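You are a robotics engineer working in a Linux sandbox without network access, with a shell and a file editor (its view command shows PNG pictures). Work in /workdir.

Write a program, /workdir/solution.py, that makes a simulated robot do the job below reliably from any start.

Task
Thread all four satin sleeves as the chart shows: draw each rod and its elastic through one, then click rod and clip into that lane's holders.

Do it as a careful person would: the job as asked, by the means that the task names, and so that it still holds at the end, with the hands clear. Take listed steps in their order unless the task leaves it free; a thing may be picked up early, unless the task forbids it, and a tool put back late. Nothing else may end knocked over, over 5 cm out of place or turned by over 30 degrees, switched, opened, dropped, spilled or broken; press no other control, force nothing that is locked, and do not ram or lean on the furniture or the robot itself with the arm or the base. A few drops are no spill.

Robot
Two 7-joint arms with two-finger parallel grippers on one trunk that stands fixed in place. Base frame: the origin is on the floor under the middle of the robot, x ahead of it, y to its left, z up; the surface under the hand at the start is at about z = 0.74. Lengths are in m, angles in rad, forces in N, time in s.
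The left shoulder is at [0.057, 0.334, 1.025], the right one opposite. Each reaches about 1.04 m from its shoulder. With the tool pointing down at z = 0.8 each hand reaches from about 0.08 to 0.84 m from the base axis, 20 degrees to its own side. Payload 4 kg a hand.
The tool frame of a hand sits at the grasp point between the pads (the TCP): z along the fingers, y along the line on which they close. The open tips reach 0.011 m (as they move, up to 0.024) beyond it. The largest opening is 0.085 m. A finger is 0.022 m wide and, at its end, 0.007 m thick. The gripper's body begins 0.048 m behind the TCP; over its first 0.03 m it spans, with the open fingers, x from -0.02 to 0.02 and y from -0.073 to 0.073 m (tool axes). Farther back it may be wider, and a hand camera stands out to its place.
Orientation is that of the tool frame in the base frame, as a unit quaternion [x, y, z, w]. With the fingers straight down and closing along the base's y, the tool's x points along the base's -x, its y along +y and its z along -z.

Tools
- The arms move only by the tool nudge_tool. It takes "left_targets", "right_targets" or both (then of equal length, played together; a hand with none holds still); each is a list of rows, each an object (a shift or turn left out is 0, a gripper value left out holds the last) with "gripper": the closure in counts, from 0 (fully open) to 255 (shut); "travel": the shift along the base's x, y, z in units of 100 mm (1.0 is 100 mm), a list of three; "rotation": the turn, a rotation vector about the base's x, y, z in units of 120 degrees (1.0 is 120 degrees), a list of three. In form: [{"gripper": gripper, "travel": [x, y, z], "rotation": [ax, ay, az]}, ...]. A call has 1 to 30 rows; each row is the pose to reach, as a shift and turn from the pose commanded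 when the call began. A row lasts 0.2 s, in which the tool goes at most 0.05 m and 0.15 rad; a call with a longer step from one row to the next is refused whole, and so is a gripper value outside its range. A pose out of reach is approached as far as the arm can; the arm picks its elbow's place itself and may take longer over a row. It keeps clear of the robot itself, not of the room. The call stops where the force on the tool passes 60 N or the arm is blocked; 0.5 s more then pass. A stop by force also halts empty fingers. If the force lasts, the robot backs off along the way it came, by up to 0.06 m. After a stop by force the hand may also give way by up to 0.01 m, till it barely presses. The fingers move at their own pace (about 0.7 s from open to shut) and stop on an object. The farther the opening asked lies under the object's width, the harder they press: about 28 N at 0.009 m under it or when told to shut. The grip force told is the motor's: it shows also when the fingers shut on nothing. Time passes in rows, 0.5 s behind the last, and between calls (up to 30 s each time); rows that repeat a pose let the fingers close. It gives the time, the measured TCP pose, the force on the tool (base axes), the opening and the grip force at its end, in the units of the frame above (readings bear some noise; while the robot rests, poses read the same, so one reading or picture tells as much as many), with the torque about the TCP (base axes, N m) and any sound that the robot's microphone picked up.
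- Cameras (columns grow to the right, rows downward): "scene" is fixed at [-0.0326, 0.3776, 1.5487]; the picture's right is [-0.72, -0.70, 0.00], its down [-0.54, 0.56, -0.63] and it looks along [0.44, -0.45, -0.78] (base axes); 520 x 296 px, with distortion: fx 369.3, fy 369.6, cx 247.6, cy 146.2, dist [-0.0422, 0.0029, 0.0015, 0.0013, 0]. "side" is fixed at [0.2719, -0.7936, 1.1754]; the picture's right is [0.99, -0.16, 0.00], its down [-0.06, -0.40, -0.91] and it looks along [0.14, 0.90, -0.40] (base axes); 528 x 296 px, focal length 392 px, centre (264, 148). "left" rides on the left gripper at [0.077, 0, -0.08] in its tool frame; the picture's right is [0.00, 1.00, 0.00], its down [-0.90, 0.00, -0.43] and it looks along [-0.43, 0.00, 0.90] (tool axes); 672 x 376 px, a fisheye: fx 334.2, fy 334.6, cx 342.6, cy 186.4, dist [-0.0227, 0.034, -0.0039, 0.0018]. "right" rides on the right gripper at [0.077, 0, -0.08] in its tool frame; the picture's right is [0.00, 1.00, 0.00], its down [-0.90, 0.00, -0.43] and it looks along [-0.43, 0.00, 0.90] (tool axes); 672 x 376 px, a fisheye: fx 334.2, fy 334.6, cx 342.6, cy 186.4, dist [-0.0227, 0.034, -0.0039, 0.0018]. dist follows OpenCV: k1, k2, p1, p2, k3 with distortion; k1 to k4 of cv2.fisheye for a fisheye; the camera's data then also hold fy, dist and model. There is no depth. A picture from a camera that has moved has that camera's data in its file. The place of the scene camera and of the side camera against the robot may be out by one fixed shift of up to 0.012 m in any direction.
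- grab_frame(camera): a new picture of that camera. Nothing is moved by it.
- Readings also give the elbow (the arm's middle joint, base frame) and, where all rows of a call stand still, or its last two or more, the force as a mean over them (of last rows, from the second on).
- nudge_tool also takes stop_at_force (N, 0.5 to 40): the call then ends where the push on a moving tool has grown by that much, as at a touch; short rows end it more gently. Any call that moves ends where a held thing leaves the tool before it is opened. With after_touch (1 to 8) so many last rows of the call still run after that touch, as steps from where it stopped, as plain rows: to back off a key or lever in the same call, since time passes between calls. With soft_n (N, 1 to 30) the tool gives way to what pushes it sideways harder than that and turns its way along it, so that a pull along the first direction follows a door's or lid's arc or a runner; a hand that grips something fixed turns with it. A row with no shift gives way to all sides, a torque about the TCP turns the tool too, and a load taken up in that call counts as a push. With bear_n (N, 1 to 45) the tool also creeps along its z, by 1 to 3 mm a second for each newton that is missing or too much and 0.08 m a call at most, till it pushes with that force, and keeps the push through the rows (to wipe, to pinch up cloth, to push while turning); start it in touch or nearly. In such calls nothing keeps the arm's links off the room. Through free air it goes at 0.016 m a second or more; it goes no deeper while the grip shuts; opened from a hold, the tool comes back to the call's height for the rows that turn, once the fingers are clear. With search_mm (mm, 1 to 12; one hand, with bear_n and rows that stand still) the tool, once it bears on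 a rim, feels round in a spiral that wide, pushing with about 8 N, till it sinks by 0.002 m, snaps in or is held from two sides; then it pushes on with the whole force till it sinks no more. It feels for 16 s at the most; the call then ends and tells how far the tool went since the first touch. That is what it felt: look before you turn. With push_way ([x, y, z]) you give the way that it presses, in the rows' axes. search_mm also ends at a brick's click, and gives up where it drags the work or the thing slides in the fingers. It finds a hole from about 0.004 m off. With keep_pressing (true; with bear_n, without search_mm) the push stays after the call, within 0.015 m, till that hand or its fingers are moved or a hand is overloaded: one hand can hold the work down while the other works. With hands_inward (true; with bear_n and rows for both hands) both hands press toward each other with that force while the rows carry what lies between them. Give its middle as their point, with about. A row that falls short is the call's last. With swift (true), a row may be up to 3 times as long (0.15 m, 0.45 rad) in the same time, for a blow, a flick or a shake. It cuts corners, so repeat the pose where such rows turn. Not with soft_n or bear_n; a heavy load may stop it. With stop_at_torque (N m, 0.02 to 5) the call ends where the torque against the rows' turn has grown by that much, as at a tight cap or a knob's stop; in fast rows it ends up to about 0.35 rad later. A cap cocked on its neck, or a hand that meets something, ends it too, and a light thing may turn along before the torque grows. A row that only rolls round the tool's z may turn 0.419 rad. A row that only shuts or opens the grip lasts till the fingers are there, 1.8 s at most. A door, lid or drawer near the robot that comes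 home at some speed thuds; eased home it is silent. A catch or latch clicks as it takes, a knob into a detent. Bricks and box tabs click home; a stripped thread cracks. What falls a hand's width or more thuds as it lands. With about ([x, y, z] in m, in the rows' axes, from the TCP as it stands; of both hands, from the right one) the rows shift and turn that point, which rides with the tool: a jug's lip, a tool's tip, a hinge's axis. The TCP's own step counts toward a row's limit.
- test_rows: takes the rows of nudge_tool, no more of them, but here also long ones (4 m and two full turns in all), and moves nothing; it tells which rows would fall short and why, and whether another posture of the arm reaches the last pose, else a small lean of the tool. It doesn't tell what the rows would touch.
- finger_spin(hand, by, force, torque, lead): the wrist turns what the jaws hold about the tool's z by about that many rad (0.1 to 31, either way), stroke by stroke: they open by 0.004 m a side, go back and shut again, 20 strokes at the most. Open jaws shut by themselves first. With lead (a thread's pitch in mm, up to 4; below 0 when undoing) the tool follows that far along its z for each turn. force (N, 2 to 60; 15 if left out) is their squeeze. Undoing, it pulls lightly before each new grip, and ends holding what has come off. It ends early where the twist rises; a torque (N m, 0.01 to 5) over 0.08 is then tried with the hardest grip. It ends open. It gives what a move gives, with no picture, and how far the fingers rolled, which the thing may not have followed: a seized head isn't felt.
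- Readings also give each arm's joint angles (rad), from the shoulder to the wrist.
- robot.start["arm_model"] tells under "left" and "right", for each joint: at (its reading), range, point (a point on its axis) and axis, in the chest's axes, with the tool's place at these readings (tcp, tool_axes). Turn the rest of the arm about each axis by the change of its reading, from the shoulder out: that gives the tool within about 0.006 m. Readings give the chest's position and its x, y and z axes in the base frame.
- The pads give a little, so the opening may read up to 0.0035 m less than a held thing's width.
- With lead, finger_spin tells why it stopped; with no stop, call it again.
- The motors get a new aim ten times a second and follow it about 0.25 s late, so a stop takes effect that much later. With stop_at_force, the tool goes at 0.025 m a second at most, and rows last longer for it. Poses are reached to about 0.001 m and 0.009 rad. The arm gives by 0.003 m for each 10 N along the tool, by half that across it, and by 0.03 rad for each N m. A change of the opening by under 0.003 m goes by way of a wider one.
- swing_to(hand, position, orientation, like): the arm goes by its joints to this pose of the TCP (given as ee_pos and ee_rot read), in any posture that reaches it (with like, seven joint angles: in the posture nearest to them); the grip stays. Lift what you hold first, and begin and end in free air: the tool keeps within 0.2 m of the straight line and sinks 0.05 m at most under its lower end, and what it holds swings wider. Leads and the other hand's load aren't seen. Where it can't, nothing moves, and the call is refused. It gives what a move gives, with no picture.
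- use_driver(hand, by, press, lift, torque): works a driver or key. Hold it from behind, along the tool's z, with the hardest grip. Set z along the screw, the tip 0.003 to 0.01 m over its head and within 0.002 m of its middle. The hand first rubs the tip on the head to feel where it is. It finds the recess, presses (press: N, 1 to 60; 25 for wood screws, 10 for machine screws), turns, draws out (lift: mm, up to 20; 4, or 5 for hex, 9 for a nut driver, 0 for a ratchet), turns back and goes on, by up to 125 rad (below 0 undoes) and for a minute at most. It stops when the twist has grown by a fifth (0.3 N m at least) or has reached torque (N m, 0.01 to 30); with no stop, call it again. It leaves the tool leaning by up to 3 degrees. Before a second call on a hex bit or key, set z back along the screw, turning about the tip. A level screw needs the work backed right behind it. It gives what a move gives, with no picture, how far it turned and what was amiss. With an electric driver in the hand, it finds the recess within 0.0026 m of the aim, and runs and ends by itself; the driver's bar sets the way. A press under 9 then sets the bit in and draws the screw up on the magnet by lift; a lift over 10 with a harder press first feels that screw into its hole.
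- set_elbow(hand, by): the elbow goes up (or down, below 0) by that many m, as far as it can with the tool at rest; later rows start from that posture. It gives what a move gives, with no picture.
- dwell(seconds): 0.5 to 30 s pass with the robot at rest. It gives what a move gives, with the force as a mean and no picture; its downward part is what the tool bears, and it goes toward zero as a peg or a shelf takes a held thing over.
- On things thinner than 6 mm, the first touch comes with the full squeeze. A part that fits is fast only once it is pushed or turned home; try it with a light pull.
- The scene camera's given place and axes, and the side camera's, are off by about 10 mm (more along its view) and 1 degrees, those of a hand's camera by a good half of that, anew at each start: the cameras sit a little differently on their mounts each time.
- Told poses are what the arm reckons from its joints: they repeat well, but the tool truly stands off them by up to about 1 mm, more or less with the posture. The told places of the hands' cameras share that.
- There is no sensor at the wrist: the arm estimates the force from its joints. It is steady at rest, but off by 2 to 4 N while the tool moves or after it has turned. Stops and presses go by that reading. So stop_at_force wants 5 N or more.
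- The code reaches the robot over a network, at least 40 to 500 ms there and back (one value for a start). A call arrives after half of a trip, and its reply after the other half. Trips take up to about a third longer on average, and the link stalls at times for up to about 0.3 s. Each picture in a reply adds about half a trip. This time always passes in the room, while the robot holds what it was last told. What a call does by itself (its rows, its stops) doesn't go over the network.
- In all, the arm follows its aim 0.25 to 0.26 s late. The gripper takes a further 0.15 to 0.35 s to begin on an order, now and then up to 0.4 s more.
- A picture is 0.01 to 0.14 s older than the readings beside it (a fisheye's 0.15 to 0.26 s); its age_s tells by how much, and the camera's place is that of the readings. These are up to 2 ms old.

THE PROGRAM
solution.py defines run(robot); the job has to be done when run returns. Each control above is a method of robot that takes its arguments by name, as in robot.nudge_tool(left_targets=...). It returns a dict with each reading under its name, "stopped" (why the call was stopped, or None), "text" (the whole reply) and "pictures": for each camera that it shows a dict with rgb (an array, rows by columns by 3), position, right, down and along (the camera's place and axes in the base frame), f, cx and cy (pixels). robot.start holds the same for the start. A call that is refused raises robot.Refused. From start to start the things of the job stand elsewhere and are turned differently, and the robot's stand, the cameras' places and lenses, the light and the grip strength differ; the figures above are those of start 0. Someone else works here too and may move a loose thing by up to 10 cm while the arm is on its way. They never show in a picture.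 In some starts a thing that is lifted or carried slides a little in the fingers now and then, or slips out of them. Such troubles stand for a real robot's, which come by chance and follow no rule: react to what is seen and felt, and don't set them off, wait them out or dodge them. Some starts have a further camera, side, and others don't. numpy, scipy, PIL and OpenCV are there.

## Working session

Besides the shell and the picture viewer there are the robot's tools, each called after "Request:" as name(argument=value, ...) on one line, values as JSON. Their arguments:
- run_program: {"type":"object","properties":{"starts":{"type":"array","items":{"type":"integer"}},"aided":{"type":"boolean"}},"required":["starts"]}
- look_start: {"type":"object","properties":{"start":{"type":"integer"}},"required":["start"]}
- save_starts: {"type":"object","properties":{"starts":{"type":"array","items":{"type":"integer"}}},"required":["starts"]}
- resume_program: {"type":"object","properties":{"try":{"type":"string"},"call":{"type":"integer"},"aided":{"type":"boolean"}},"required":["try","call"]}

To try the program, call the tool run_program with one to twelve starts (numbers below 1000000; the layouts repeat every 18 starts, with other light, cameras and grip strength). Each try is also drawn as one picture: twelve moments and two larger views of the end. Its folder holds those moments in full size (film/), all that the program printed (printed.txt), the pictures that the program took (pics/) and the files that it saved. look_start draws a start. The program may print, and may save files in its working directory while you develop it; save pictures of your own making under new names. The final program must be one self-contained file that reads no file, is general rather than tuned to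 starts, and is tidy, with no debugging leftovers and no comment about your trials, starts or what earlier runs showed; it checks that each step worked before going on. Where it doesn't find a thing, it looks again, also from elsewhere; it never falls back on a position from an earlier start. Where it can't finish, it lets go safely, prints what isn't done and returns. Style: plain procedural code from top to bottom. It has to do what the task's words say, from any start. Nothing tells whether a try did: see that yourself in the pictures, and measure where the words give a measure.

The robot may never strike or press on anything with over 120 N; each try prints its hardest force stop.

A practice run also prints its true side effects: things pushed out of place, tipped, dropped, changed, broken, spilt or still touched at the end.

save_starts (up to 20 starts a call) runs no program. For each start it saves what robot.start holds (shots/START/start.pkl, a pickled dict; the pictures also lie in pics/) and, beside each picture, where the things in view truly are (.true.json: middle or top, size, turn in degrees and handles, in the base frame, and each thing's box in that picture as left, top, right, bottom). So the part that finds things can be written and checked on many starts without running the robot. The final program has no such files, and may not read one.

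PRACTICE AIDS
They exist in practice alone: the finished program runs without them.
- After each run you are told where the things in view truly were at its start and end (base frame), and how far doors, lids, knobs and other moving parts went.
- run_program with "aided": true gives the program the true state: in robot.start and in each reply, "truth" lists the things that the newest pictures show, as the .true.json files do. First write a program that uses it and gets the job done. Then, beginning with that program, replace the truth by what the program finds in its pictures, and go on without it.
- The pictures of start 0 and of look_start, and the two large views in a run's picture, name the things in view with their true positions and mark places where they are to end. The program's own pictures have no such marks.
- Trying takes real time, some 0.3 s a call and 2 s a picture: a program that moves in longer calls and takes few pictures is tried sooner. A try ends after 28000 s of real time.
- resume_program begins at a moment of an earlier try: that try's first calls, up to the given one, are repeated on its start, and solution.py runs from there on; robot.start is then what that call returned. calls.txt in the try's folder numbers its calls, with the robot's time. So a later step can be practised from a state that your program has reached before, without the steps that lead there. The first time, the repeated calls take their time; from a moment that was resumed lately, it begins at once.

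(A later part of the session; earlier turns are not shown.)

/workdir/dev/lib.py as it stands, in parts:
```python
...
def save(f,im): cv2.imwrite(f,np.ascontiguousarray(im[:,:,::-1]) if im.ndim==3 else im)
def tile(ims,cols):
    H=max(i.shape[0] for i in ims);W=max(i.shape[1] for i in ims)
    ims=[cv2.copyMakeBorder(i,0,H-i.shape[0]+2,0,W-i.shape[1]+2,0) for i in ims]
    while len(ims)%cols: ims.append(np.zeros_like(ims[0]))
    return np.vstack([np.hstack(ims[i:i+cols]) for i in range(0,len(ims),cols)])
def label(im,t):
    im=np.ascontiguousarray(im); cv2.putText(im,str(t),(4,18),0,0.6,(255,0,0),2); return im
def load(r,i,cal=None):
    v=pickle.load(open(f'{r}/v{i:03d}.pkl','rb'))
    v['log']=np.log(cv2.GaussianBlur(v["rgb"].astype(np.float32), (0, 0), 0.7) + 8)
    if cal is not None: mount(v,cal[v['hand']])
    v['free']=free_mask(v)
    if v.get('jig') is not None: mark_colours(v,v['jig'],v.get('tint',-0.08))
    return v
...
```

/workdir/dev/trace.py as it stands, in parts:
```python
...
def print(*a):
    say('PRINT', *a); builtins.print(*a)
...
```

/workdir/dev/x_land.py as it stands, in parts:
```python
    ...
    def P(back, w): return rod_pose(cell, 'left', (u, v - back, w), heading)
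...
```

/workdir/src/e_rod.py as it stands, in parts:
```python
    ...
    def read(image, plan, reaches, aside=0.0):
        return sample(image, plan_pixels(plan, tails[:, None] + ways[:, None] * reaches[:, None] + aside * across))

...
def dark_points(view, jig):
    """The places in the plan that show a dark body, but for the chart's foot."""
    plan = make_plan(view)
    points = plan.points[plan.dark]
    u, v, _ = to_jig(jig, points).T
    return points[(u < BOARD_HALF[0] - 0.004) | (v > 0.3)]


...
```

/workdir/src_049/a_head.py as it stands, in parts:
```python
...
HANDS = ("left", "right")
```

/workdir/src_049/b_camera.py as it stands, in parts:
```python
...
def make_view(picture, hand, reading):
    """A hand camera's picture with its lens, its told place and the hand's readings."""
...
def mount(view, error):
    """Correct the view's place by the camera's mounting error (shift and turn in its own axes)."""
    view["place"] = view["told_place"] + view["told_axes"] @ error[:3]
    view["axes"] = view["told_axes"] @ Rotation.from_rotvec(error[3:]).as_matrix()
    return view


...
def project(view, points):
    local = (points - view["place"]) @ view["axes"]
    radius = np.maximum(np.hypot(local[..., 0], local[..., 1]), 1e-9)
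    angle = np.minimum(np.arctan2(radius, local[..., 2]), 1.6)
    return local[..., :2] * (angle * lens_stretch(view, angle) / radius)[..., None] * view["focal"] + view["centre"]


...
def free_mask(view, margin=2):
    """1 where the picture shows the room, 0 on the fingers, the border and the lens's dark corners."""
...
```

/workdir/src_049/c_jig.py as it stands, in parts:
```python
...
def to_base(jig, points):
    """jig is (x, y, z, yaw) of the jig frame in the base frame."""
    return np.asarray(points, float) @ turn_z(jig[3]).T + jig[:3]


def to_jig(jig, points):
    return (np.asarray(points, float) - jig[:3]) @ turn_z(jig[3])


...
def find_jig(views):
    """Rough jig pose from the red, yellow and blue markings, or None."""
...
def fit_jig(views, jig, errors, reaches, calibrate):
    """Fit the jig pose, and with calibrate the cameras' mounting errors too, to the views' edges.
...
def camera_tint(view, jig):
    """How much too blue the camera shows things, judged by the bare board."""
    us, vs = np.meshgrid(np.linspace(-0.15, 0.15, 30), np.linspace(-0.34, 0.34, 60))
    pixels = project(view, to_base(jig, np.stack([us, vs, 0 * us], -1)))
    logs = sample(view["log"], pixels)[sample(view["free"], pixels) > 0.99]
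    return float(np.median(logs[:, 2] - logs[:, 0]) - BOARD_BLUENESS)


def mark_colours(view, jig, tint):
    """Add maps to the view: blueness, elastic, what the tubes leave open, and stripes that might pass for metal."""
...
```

```bash
cd /workdir; cat dev/lib.py | head -60; cat runs/049_start317/pics/018_right.json | head -c 900; echo; for s in 317 319 320; do echo == $s; python - <<EOF
import json,glob
for f in sorted(glob.glob('runs/049_start$s/pics/*_right.json')):
    j=json.load(open(f)); p=j['position']; print(f.split('/')[-1][:3], [round(x,3) for x in p], end=' | ')
print()
EOF
done
```

```text
import glob,pickle,json,time,sys,os
for _f in sorted(glob.glob('/workdir/src/[a-y]_*.py')):
    exec(compile(open(_f).read(),_f,'exec'))
def save(f,im): cv2.imwrite(f,np.ascontiguousarray(im[:,:,::-1]) if im.ndim==3 else im)
def tile(ims,cols):
    H=max(i.shape[0] for i in ims);W=max(i.shape[1] for i in ims)
    ims=[cv2.copyMakeBorder(i,0,H-i.shape[0]+2,0,W-i.shape[1]+2,0) for i in ims]
    while len(ims)%cols: ims.append(np.zeros_like(ims[0]))
    return np.vstack([np.hstack(ims[i:i+cols]) for i in range(0,len(ims),cols)])
def label(im,t):
    im=np.ascontiguousarray(im); cv2.putText(im,str(t),(4,18),0,0.6,(255,0,0),2); return im
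def load(r,i,cal=None):
    v=pickle.load(open(f'{r}/v{i:03d}.pkl','rb'))
    v['log']=np.log(cv2.GaussianBlur(v["rgb"].astype(np.float32), (0, 0), 0.7) + 8)
    if cal is not None: mount(v,cal[v['hand']])
    v['free']=free_mask(v)
    if v.get('jig') is not None: mark_colours(v,v['jig'],v.get('tint',-0.08))
    return v
SURVEY={s:(f'runs/011_start{s}' if s in (1,3,5,6,10,13,16,17) else f'runs/009_start{s}' if s in (2,8,14) else f'runs/010_start{s}') for s in range(18)}
def survey(s,ids=range(23)):
    r=SURVEY[s]
    if not os.path.exists(r+'/cal.pk'):
        V=[load(r,i) for i in range(9)]
        for v in V: mount(v,np.zeros(6))
        j=find_jig(V[:2]); z={h:np.zeros(6) for h in HANDS}
        j1,e,sh1=fit_jig(V[:2],j,z,(12,6,3),True); j2,e,sh=fit_jig(V,j1,e,(6,3,2),True)
        pickle.dump((j2,e),open(r+'/cal.pk','wb'))
    j,e=pickle.load(open(r+'/cal.pk','rb'))
    T=json.load(open(f'shots/{s}/pics/000_scene.true.json'))['things']
    tint=camera_tint(load(r,6,e),j); V=[load(r,i,e) for i in ids]
    for v in V: mark_colours(v,j,tint)
    return j,V,T
def mosaic(j,V,ur=(-0.22,0.25),vr=(0.03,0.47),step=0.0008):
    U,W=np.meshgrid(np.arange(*ur,step),np.arange(*vr,step),indexing='ij')
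    H=np.where((abs(U)<0.167)&(abs(W)<0.36),0.002,-0.010)
    P=to_base(j,np.stack([U,W,H],-1)); best=np.zeros(U.shape); out=np.zeros(U.shape+(3,),np.uint8)
    for v in V:
        px=project(v,P); d=P-v['place']; q=sample(v['free'],px)*(-d[...,2])/np.linalg.norm(d,axis=-1)**3
        m=q>best; best[m]=q[m]; out[m]=sample(v['rgb'],px)[m]
    return out
def crop(v,P,r=60,sc=2,im=None):
    c=project(v,np.asarray(P,float)); im=v['rgb'] if im is None else im
    M=np.array([[sc,0,sc*(r-c[0])],[0,sc,sc*(r-c[1])]],float)
    return cv2.warpAffine(im,M,(2*r*sc,2*r*sc),flags=cv2.INTER_CUBIC),M
{"position": [0.4089, -0.3104, 1.012], "right": [0.5057, 0.8627, -0.0011], "down": [0.7778, -0.4554, 0.4333], "along": [0.3734, -0.22, -0.9012], "f": 334.2, "cx": 342.6, "cy": 186.4, "fy": 334.6, "dist": [-0.0227, 0.034, -0.0039, 0.0018], "model": "fisheye", "age_s": 0.173}
== 317
000 [0.364, -0.129, 1.132] | 008 [0.253, -0.2, 1.161] | 013 [0.532, -0.33, 1.012] | 018 [0.409, -0.31, 1.012] | 021 [0.476, -0.252, 1.082] | 025 [0.476, -0.232, 0.942] | 102 [0.619, -0.177, 0.942] | 104 [0.534, -0.178, 0.942] | 108 [0.583, -0.108, 0.913] | 133 [0.65, -0.216, 0.892] | 136 [0.499, -0.215, 0.892] | 304 [0.542, -0.177, 0.942] | 306 [0.457, -0.179, 0.942] | 324 [0.543, -0.179, 0.942] | 326 [0.457, -0.179, 0.943] | 433 [0.543, -0.177, 0.942] | 436 [0.457, -0.178, 0.943] | 439 [0.506, -0.107, 0.914] | 461 [0.575, -0.215, 0.892] | 463 [0.424, -0.215, 0.892] | 527 [0.466, -0.178, 0.942] | 530 [0.381, -0.178, 0.942] | 533 [0.427, -0.107, 0.913] | 555 [0.498, -0.215, 0.892] | 558 [0.347, -0.217, 0.892] | 669 [0.39, -0.179, 0.943] | 671 [0.305, -0.179, 0.943] | 674 [0.354, -0.107, 0.913] | 696 [0.422, -0.216, 0.893] | 698 [0.272, -0.216, 0.892] | 
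== 319
000 [0.298, -0.031, 1.17] | 009 [0.253, -0.2, 1.16] | 014 [0.432, -0.291, 1.013] | 019 [0.308, -0.272, 1.013] | 022 [0.375, -0.213, 1.082] | 026 [0.375, -0.194, 0.942] | 102 [0.519, -0.137, 0.942] | 105 [0.434, -0.137, 0.943] | 108 [0.476, -0.068, 0.913] | 134 [0.551, -0.176, 0.892] | 136 [0.4, -0.175, 0.892] | 271 [0.443, -0.138, 0.942] | 273 [0.357, -0.139, 0.943] | 290 [0.443, -0.138, 0.942] | 292 [0.358, -0.139, 0.943] | 357 [0.443, -0.138, 0.942] | 359 [0.358, -0.139, 0.942] | 362 [0.404, -0.068, 0.913] | 385 [0.474, -0.175, 0.893] | 387 [0.324, -0.176, 0.892] | 439 [0.366, -0.139, 0.942] | 441 [0.281, -0.14, 0.943] | 444 [0.328, -0.069, 0.913] | 466 [0.399, -0.175, 0.892] | 468 [0.248, -0.177, 0.892] | 544 [0.292, -0.139, 0.943] | 546 [0.217, -0.131, 0.933] | 549 [0.255, -0.067, 0.913] | 572 [0.332, -0.171, 0.886] | 575 [0.192, -0.164, 0.894] | 581 [0.293, -0.139, 0.942] | 583 [0.216, -0.132, 0.934] | 585 [0.223, -0.188, 0.955] | 587 [0.332, -0.193, 0.962] | 591 [0.278, -0.237, 0.899] | 601 [0.333, -0.17, 0.886] | 603 [0.193, -0.163, 0.894] | 
== 320
000 [0.457, -0.098, 1.089] | 008 [0.253, -0.199, 1.16] | 013 [0.485, -0.328, 1.012] | 018 [0.361, -0.311, 1.013] | 021 [0.427, -0.252, 1.082] | 025 [0.427, -0.232, 0.942] | 091 [0.569, -0.177, 0.942] | 094 [0.483, -0.177, 0.942] | 097 [0.527, -0.107, 0.913] | 123 [0.6, -0.216, 0.892] | 125 [0.449, -0.215, 0.892] | 210 [0.493, -0.177, 0.942] | 212 [0.407, -0.178, 0.942] | 215 [0.453, -0.107, 0.913] | 239 [0.524, -0.215, 0.892] | 241 [0.373, -0.215, 0.892] | 316 [0.416, -0.177, 0.942] | 318 [0.331, -0.177, 0.942] | 321 [0.376, -0.106, 0.912] | 344 [0.449, -0.215, 0.893] | 346 [0.298, -0.215, 0.892] | 480 [0.339, -0.176, 0.942] | 482 [0.26, -0.175, 0.94] | 525 [0.339, -0.177, 0.942] | 527 [0.26, -0.176, 0.939] | 530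 [0.3, -0.114, 0.913] | 552 [0.373, -0.215, 0.892] | 554 [0.235, -0.211, 0.894] | 
```

```bash
cd /workdir; python - <<'EOF'
exec(open('/workdir/dev/lib.py').read())
ims=[]
for s,ids in ((317,(304,324,436)),(319,(271,290,359)),(320,(480,525,527))):
    for i in ids:
        f=glob.glob(f'runs/049_start{s}/pics/{i:03d}_r*.png')[0]; ims.append(label(cv2.imread(f)[:,:,::-1].copy(),f'{s}:{i}'))
save('v/m.png',tile(ims,3))
EOF
```

```text
(no output)
```

View /workdir/v/m.png

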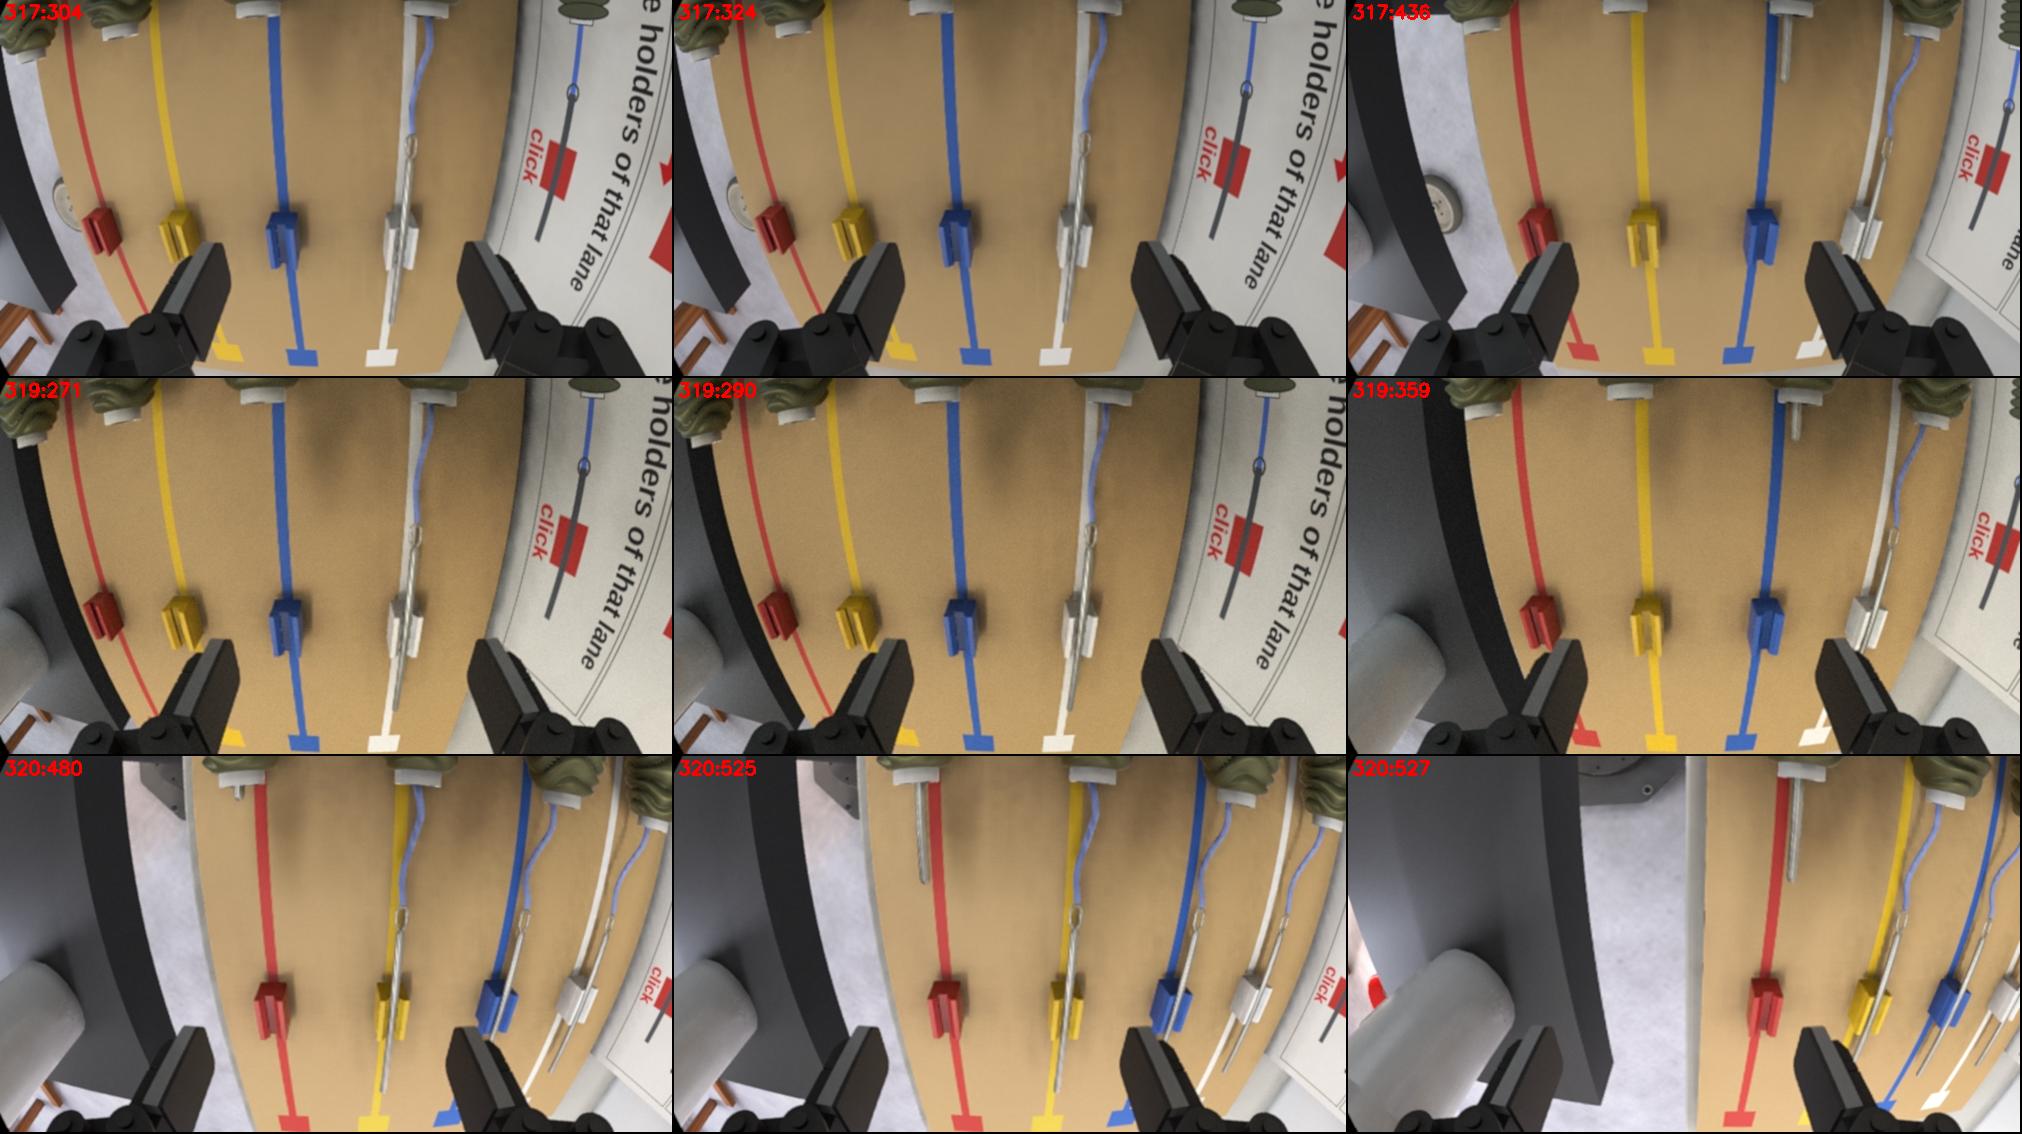

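```bash
cd /workdir; python - <<'EOF'
exec(open('/workdir/dev/lib.py').read())
ims=[]
for s,(a,b) in ((317,(140,345)),):
    for f in sorted(glob.glob(f'runs/049_start{s}/pics/*_left.png')):
        i=int(f.split('/')[-1][:3])
        if a<=i<=b: ims.append(label(cv2.resize(cv2.imread(f)[:,:,::-1],None,fx=0.55,fy=0.55,interpolation=cv2.INTER_AREA),f'{s}:{i}'))
print(len(ims))
save('v/m.png',tile(ims,5))
EOF
```

```text
34
```

View /workdir/v/m.png

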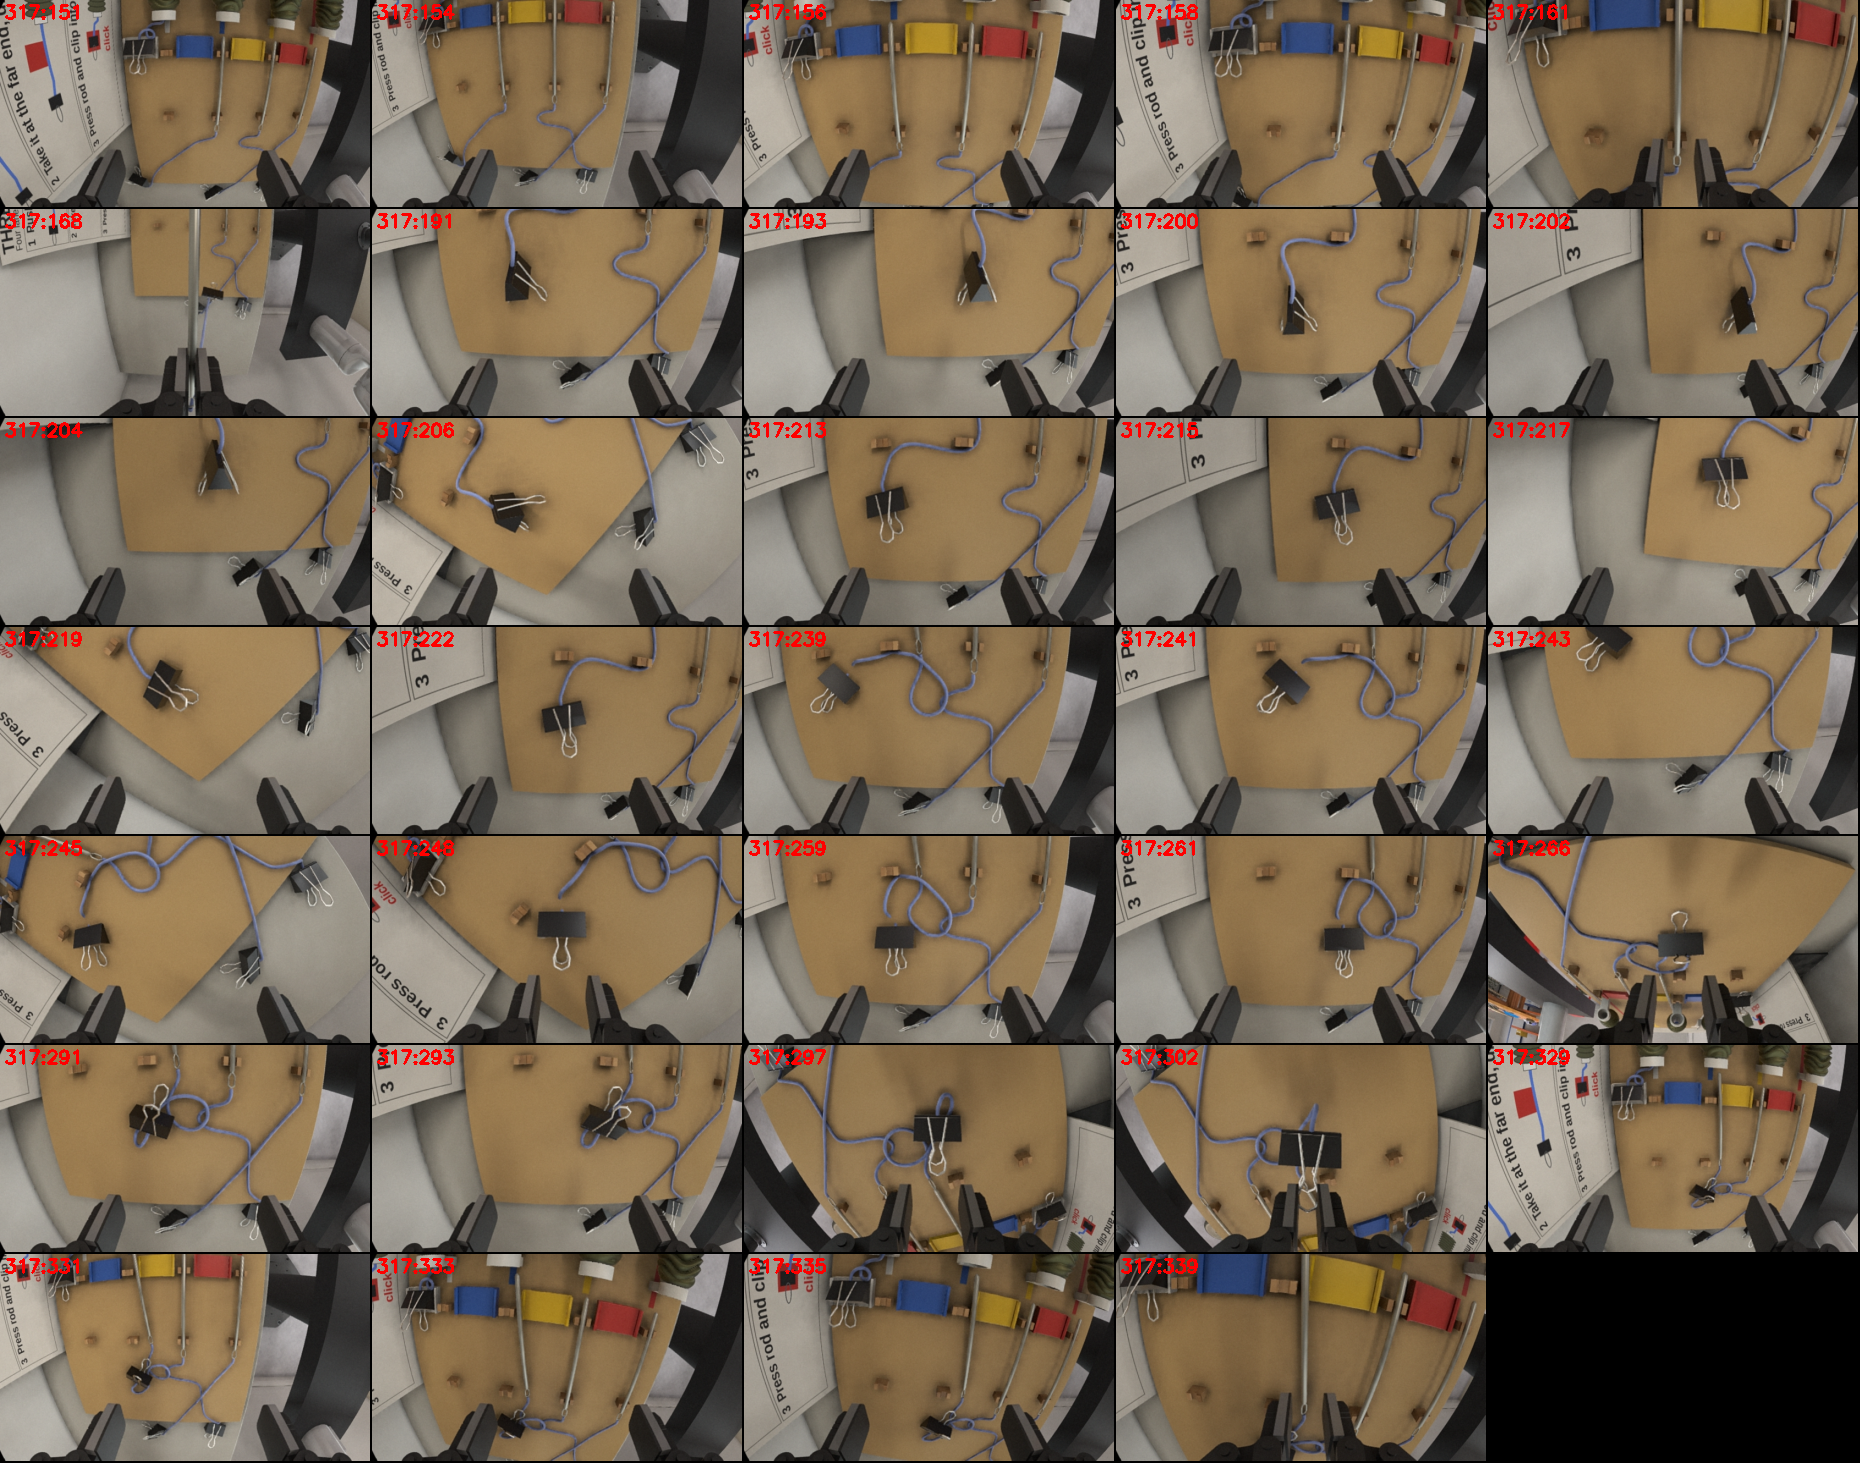

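```bash
cd /workdir; cat >> dev/lib.py <<'EOF'
def load_pic(r,i,cal=None,jig=None,width=0.085,tint=-0.08):
    f=glob.glob(f'{r}/pics/{i:03d}_[lr]*.png')[0]; hand=f.split('_')[-1][:-4]
    p=json.load(open(f[:-4]+'.json')); p['rgb']=cv2.imread(f)[:,:,::-1].copy()
    A=np.array([p['right'],p['down'],p['along']]).T; C=np.array([[0,1,0],[-0.903,0,-0.43],[-0.43,0,0.903]]).T
    tool=Rotation.from_matrix(A@C.T); tcp=np.array(p['position'])-tool.apply([0.077,0,-0.08])
    v=make_view(p,hand,{hand+'_ee_pos':tcp,hand+'_ee_rot':tool.as_quat(),hand+'_width':width})
    mount(v,np.zeros(6) if cal is None else cal[hand]); v['free']=free_mask(v)
    return v if jig is None else mark_colours(v,jig,tint[hand] if isinstance(tint,dict) else tint)
def pic_ids(r,hand='[lr]*'):
    return [i for i in (int(f.split('/')[-1].split('_')[0]) for f in sorted(glob.glob(f'{r}/pics/*_{hand}.png'))) if i]
def pic_cal(r):
    if not os.path.exists(r+'/cal.pk'):
        V=[load_pic(r,i) for i in sorted(pic_ids(r))[:10]]
        j=find_jig(V[:2]); z={h:np.zeros(6) for h in HANDS}
        j1,e,_=fit_jig(V[:2],j,z,(12,6,3),True); j2,e,sh=fit_jig(V,j1,z,(6,3,2),True)
        for v in V: mount(v,e[v['hand']])
        pickle.dump((j2,e,{v['hand']:camera_tint(v,j2) for v in V}),open(r+'/cal.pk','wb'))
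    return pickle.load(open(r+'/cal.pk','rb'))
EOF
sed -n '/^def mark_colours/,/^def /p' src/c_jig.py; python - <<'EOF'
exec(open('/workdir/dev/lib.py').read())
r='runs/049_start321'; j,e,t=pic_cal(r); print(j,e,t)
ims=[]
for i in sorted(pic_ids(r,'left')):
    if i>260: break
    v=load_pic(r,i,e,j,tint=t); print(i,to_jig(j,v['tcp']).round(3),end=' | ')
    if i>28: ims.append(label(cv2.resize(v['rgb'],None,fx=0.55,fy=0.55,interpolation=cv2.INTER_AREA),i))
save('v/m.png',tile(ims[:40],5))
EOF
```

```text
def mark_colours(view, jig, tint):
    """Add maps to the view: blueness, elastic, what the tubes leave open, and stripes that might pass for metal."""
    view["blue"] = view["log"][..., 2] - view["log"][..., 0] - tint
    blue_parts, stripes, tubes = np.zeros((3,) + view["blue"].shape, np.uint8)
    for name, corners, _ in JIG_PARTS:
        if name == "blue":
            cv2.fillConvexPoly(blue_parts, outline(view, to_base(jig, corners)), 1)
        if name in ("tube", "sleeve") and corners[:, 2].min() > 0:
            cv2.fillConvexPoly(tubes, outline(view, to_base(jig, corners)), 1)
        if name in ("blue", "white") and corners[:, 2].max() < 0.001:
            sides = np.linspace(corners[[0, 4]], corners[[2, 6]], 30)
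            border = project(view, to_base(jig, np.vstack([sides[:, 0], sides[::-1, 1]])))
            cv2.fillPoly(stripes, [np.round(border).astype(np.int32)], 1)
    view["cord"] = np.clip((view["blue"] - 0.11) / 0.12, 0, 1) * (cv2.dilate(blue_parts, disc(3)) == 0)
    view["open"] = view["free"] * (1 - cv2.dilate(tubes, disc(2))).astype(np.float32)
    view["painted"] = cv2.dilate(stripes, disc(2)).astype(np.float32)
    view["jig"] = jig
    return view
[ 0.42592193 -0.16284358  0.75195569 -0.00367127] {'left': array([ 0.00139437,  0.00060933,  0.00507803, -0.00018119,  0.00537233,
       -0.00040385]), 'right': array([ 0.00025382,  0.00227184, -0.0059219 , -0.00307435,  0.0042957 ,
        0.00442879])} {'left': -0.13863426446914673, 'right': -0.08243733644485474}
6 [-0.096  0.382  0.328] | 11 [-0.032  0.297  0.221] | 17 [-0.001  0.217  0.201] | 21 [-0.001  0.156  0.271] | 24 [-0.001  0.127  0.111] | 29 [0.071 0.119 0.19 ] | 31 [-0.059  0.169  0.191] | 34 [0.062 0.14  0.12 ] | 36 [0.142 0.14  0.121] | 39 [0.101 0.164 0.065] | 47 [0.091 0.274 0.361] | 73 [0.051 0.29  0.111] | 75 [0.131 0.289 0.11 ] | 83 [0.031 0.313 0.111] | 85 [0.111 0.313 0.111] | 87 [0.124 0.34  0.111] | 91 [0.071 0.353 0.111] | 99 [0.019 0.315 0.111] | 101 [0.099 0.315 0.111] | 103 [0.083 0.341 0.111] | 106 [0.088 0.352 0.11 ] | 108 [0.066 0.306 0.111] | 127 [0.056 0.264 0.111] | 129 [0.136 0.264 0.111] | 131 [0.13  0.321 0.111] | 134 [0.137 0.333 0.111] | 142 [0.052 0.289 0.111] | 144 [0.132 0.289 0.111] | 147 [0.111 0.339 0.111] | 149 [0.062 0.341 0.111] | 152 [0.091 0.275 0.09 ] | 165 [0.057 0.249 0.11 ] | 167 [0.136 0.249 0.111] | 172 [0.082 0.276 0.095] | 176 [0.091 0.275 0.095] | 196 [0.138 0.097 0.071] | 203 [0.137 0.096 0.07 ] | 211 [0.137 0.097 0.071] | 219 [0.136 0.096 0.07 ] | 228 [0.136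 0.095 0.07 ] | 239 [0.1   0.073 0.111] | 241 [0.15  0.074 0.111] | 249 [0.13  0.097 0.096] | 260 [0.054 0.131 0.111] | 
```

View /workdir/v/m.png

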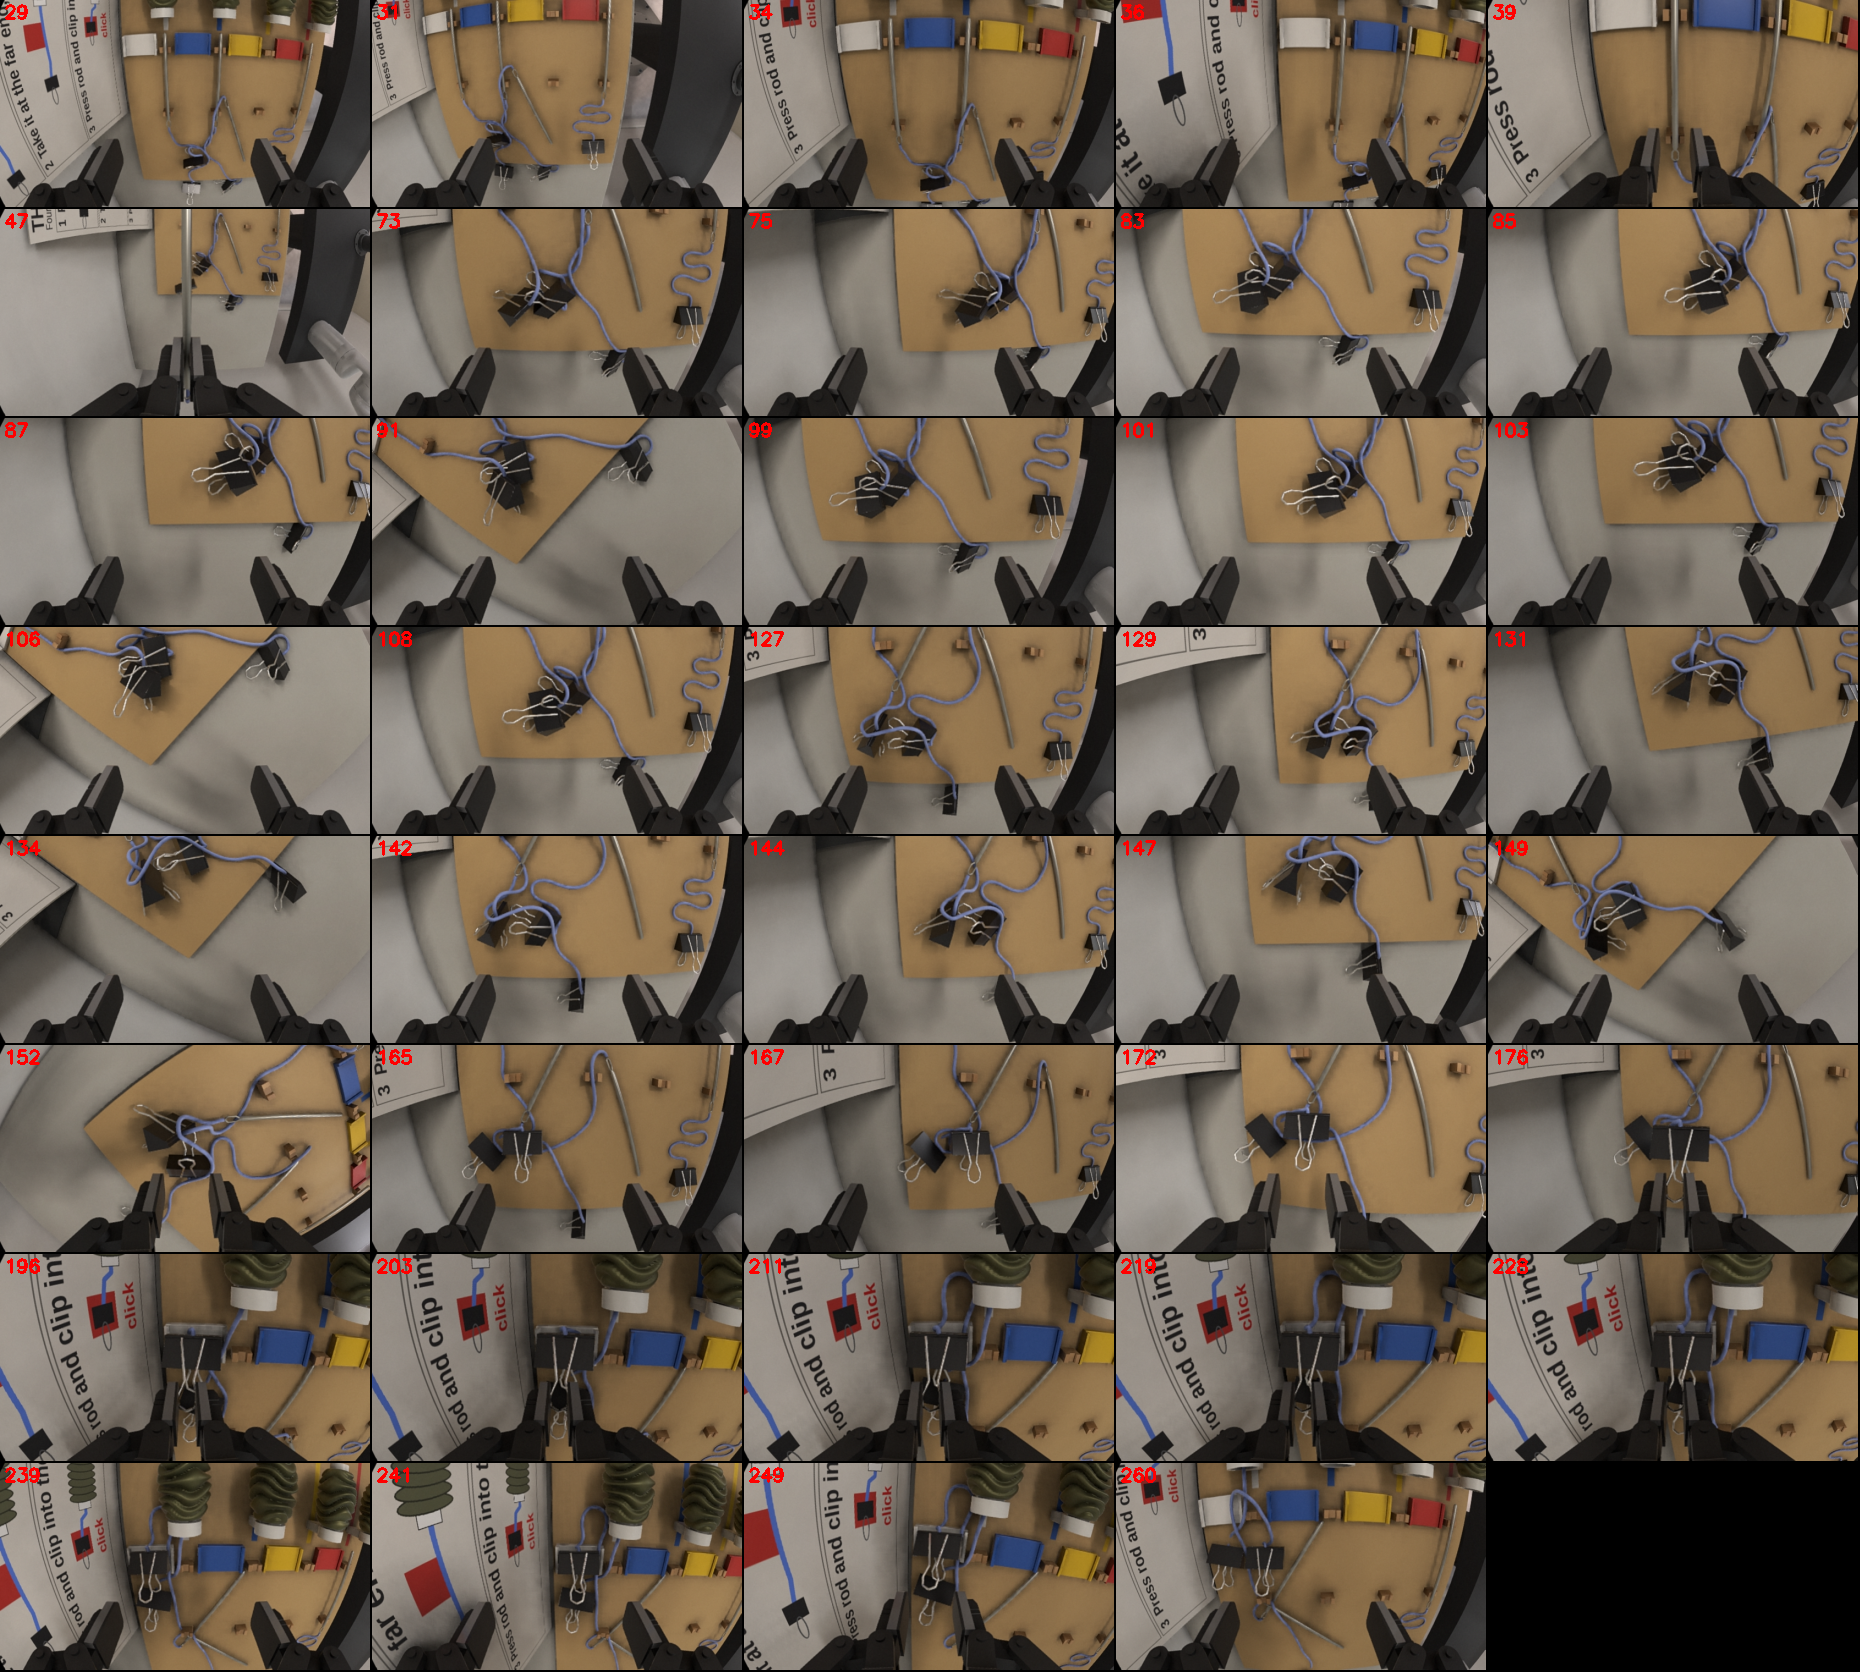

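```bash
cd /workdir; cat > dev/t_hang.py <<'EOF'
exec(open('/workdir/dev/lib.py').read())
from multiprocessing import Pool
def one(r):
    out=[]
    try: j,e,t=pic_cal(r)
    except Exception as x: return out
    for i in sorted(pic_ids(r,'left')):
        p=json.load(open(glob.glob(f'{r}/pics/{i:03d}_left.json')[0]))
        if i<25 or p['position'][2]-j[2]<0.41: continue
        v=load_pic(r,i,e,j,width=0.004,tint=t)
        pts=dark_points(v,j); im=v['rgb'].copy()
        tcp=to_jig(j,v['tcp']); hang=to_base(j,(tcp[0],tcp[1]+0.045,0.09))
        for q in project(v,pts[::5]).astype(int): im[q[1],q[0]]=(255,0,0)
        c=project(v,hang).astype(int); cv2.circle(im,tuple(map(int,c)),30,(0,255,0),1)
        out.append(label(im[20:260,220:540].copy(),f'{r[-3:]}:{i}'))
    return out
if __name__=='__main__':
    with Pool(5) as P: ims=sum(P.map(one,sorted(glob.glob(sys.argv[1]))),[])
    print(len(ims)); save('/workdir/v/m.png',tile(ims[:48],6))
EOF
nproc; free -g | head -2; time python dev/t_hang.py 'runs/049_start*'
```

```text
2
               total        used        free      shared  buff/cache   available
Mem:               3           0           3           0           0           3
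42
real	0m37.614s
user	1m12.232s
sys	0m1.344s
```

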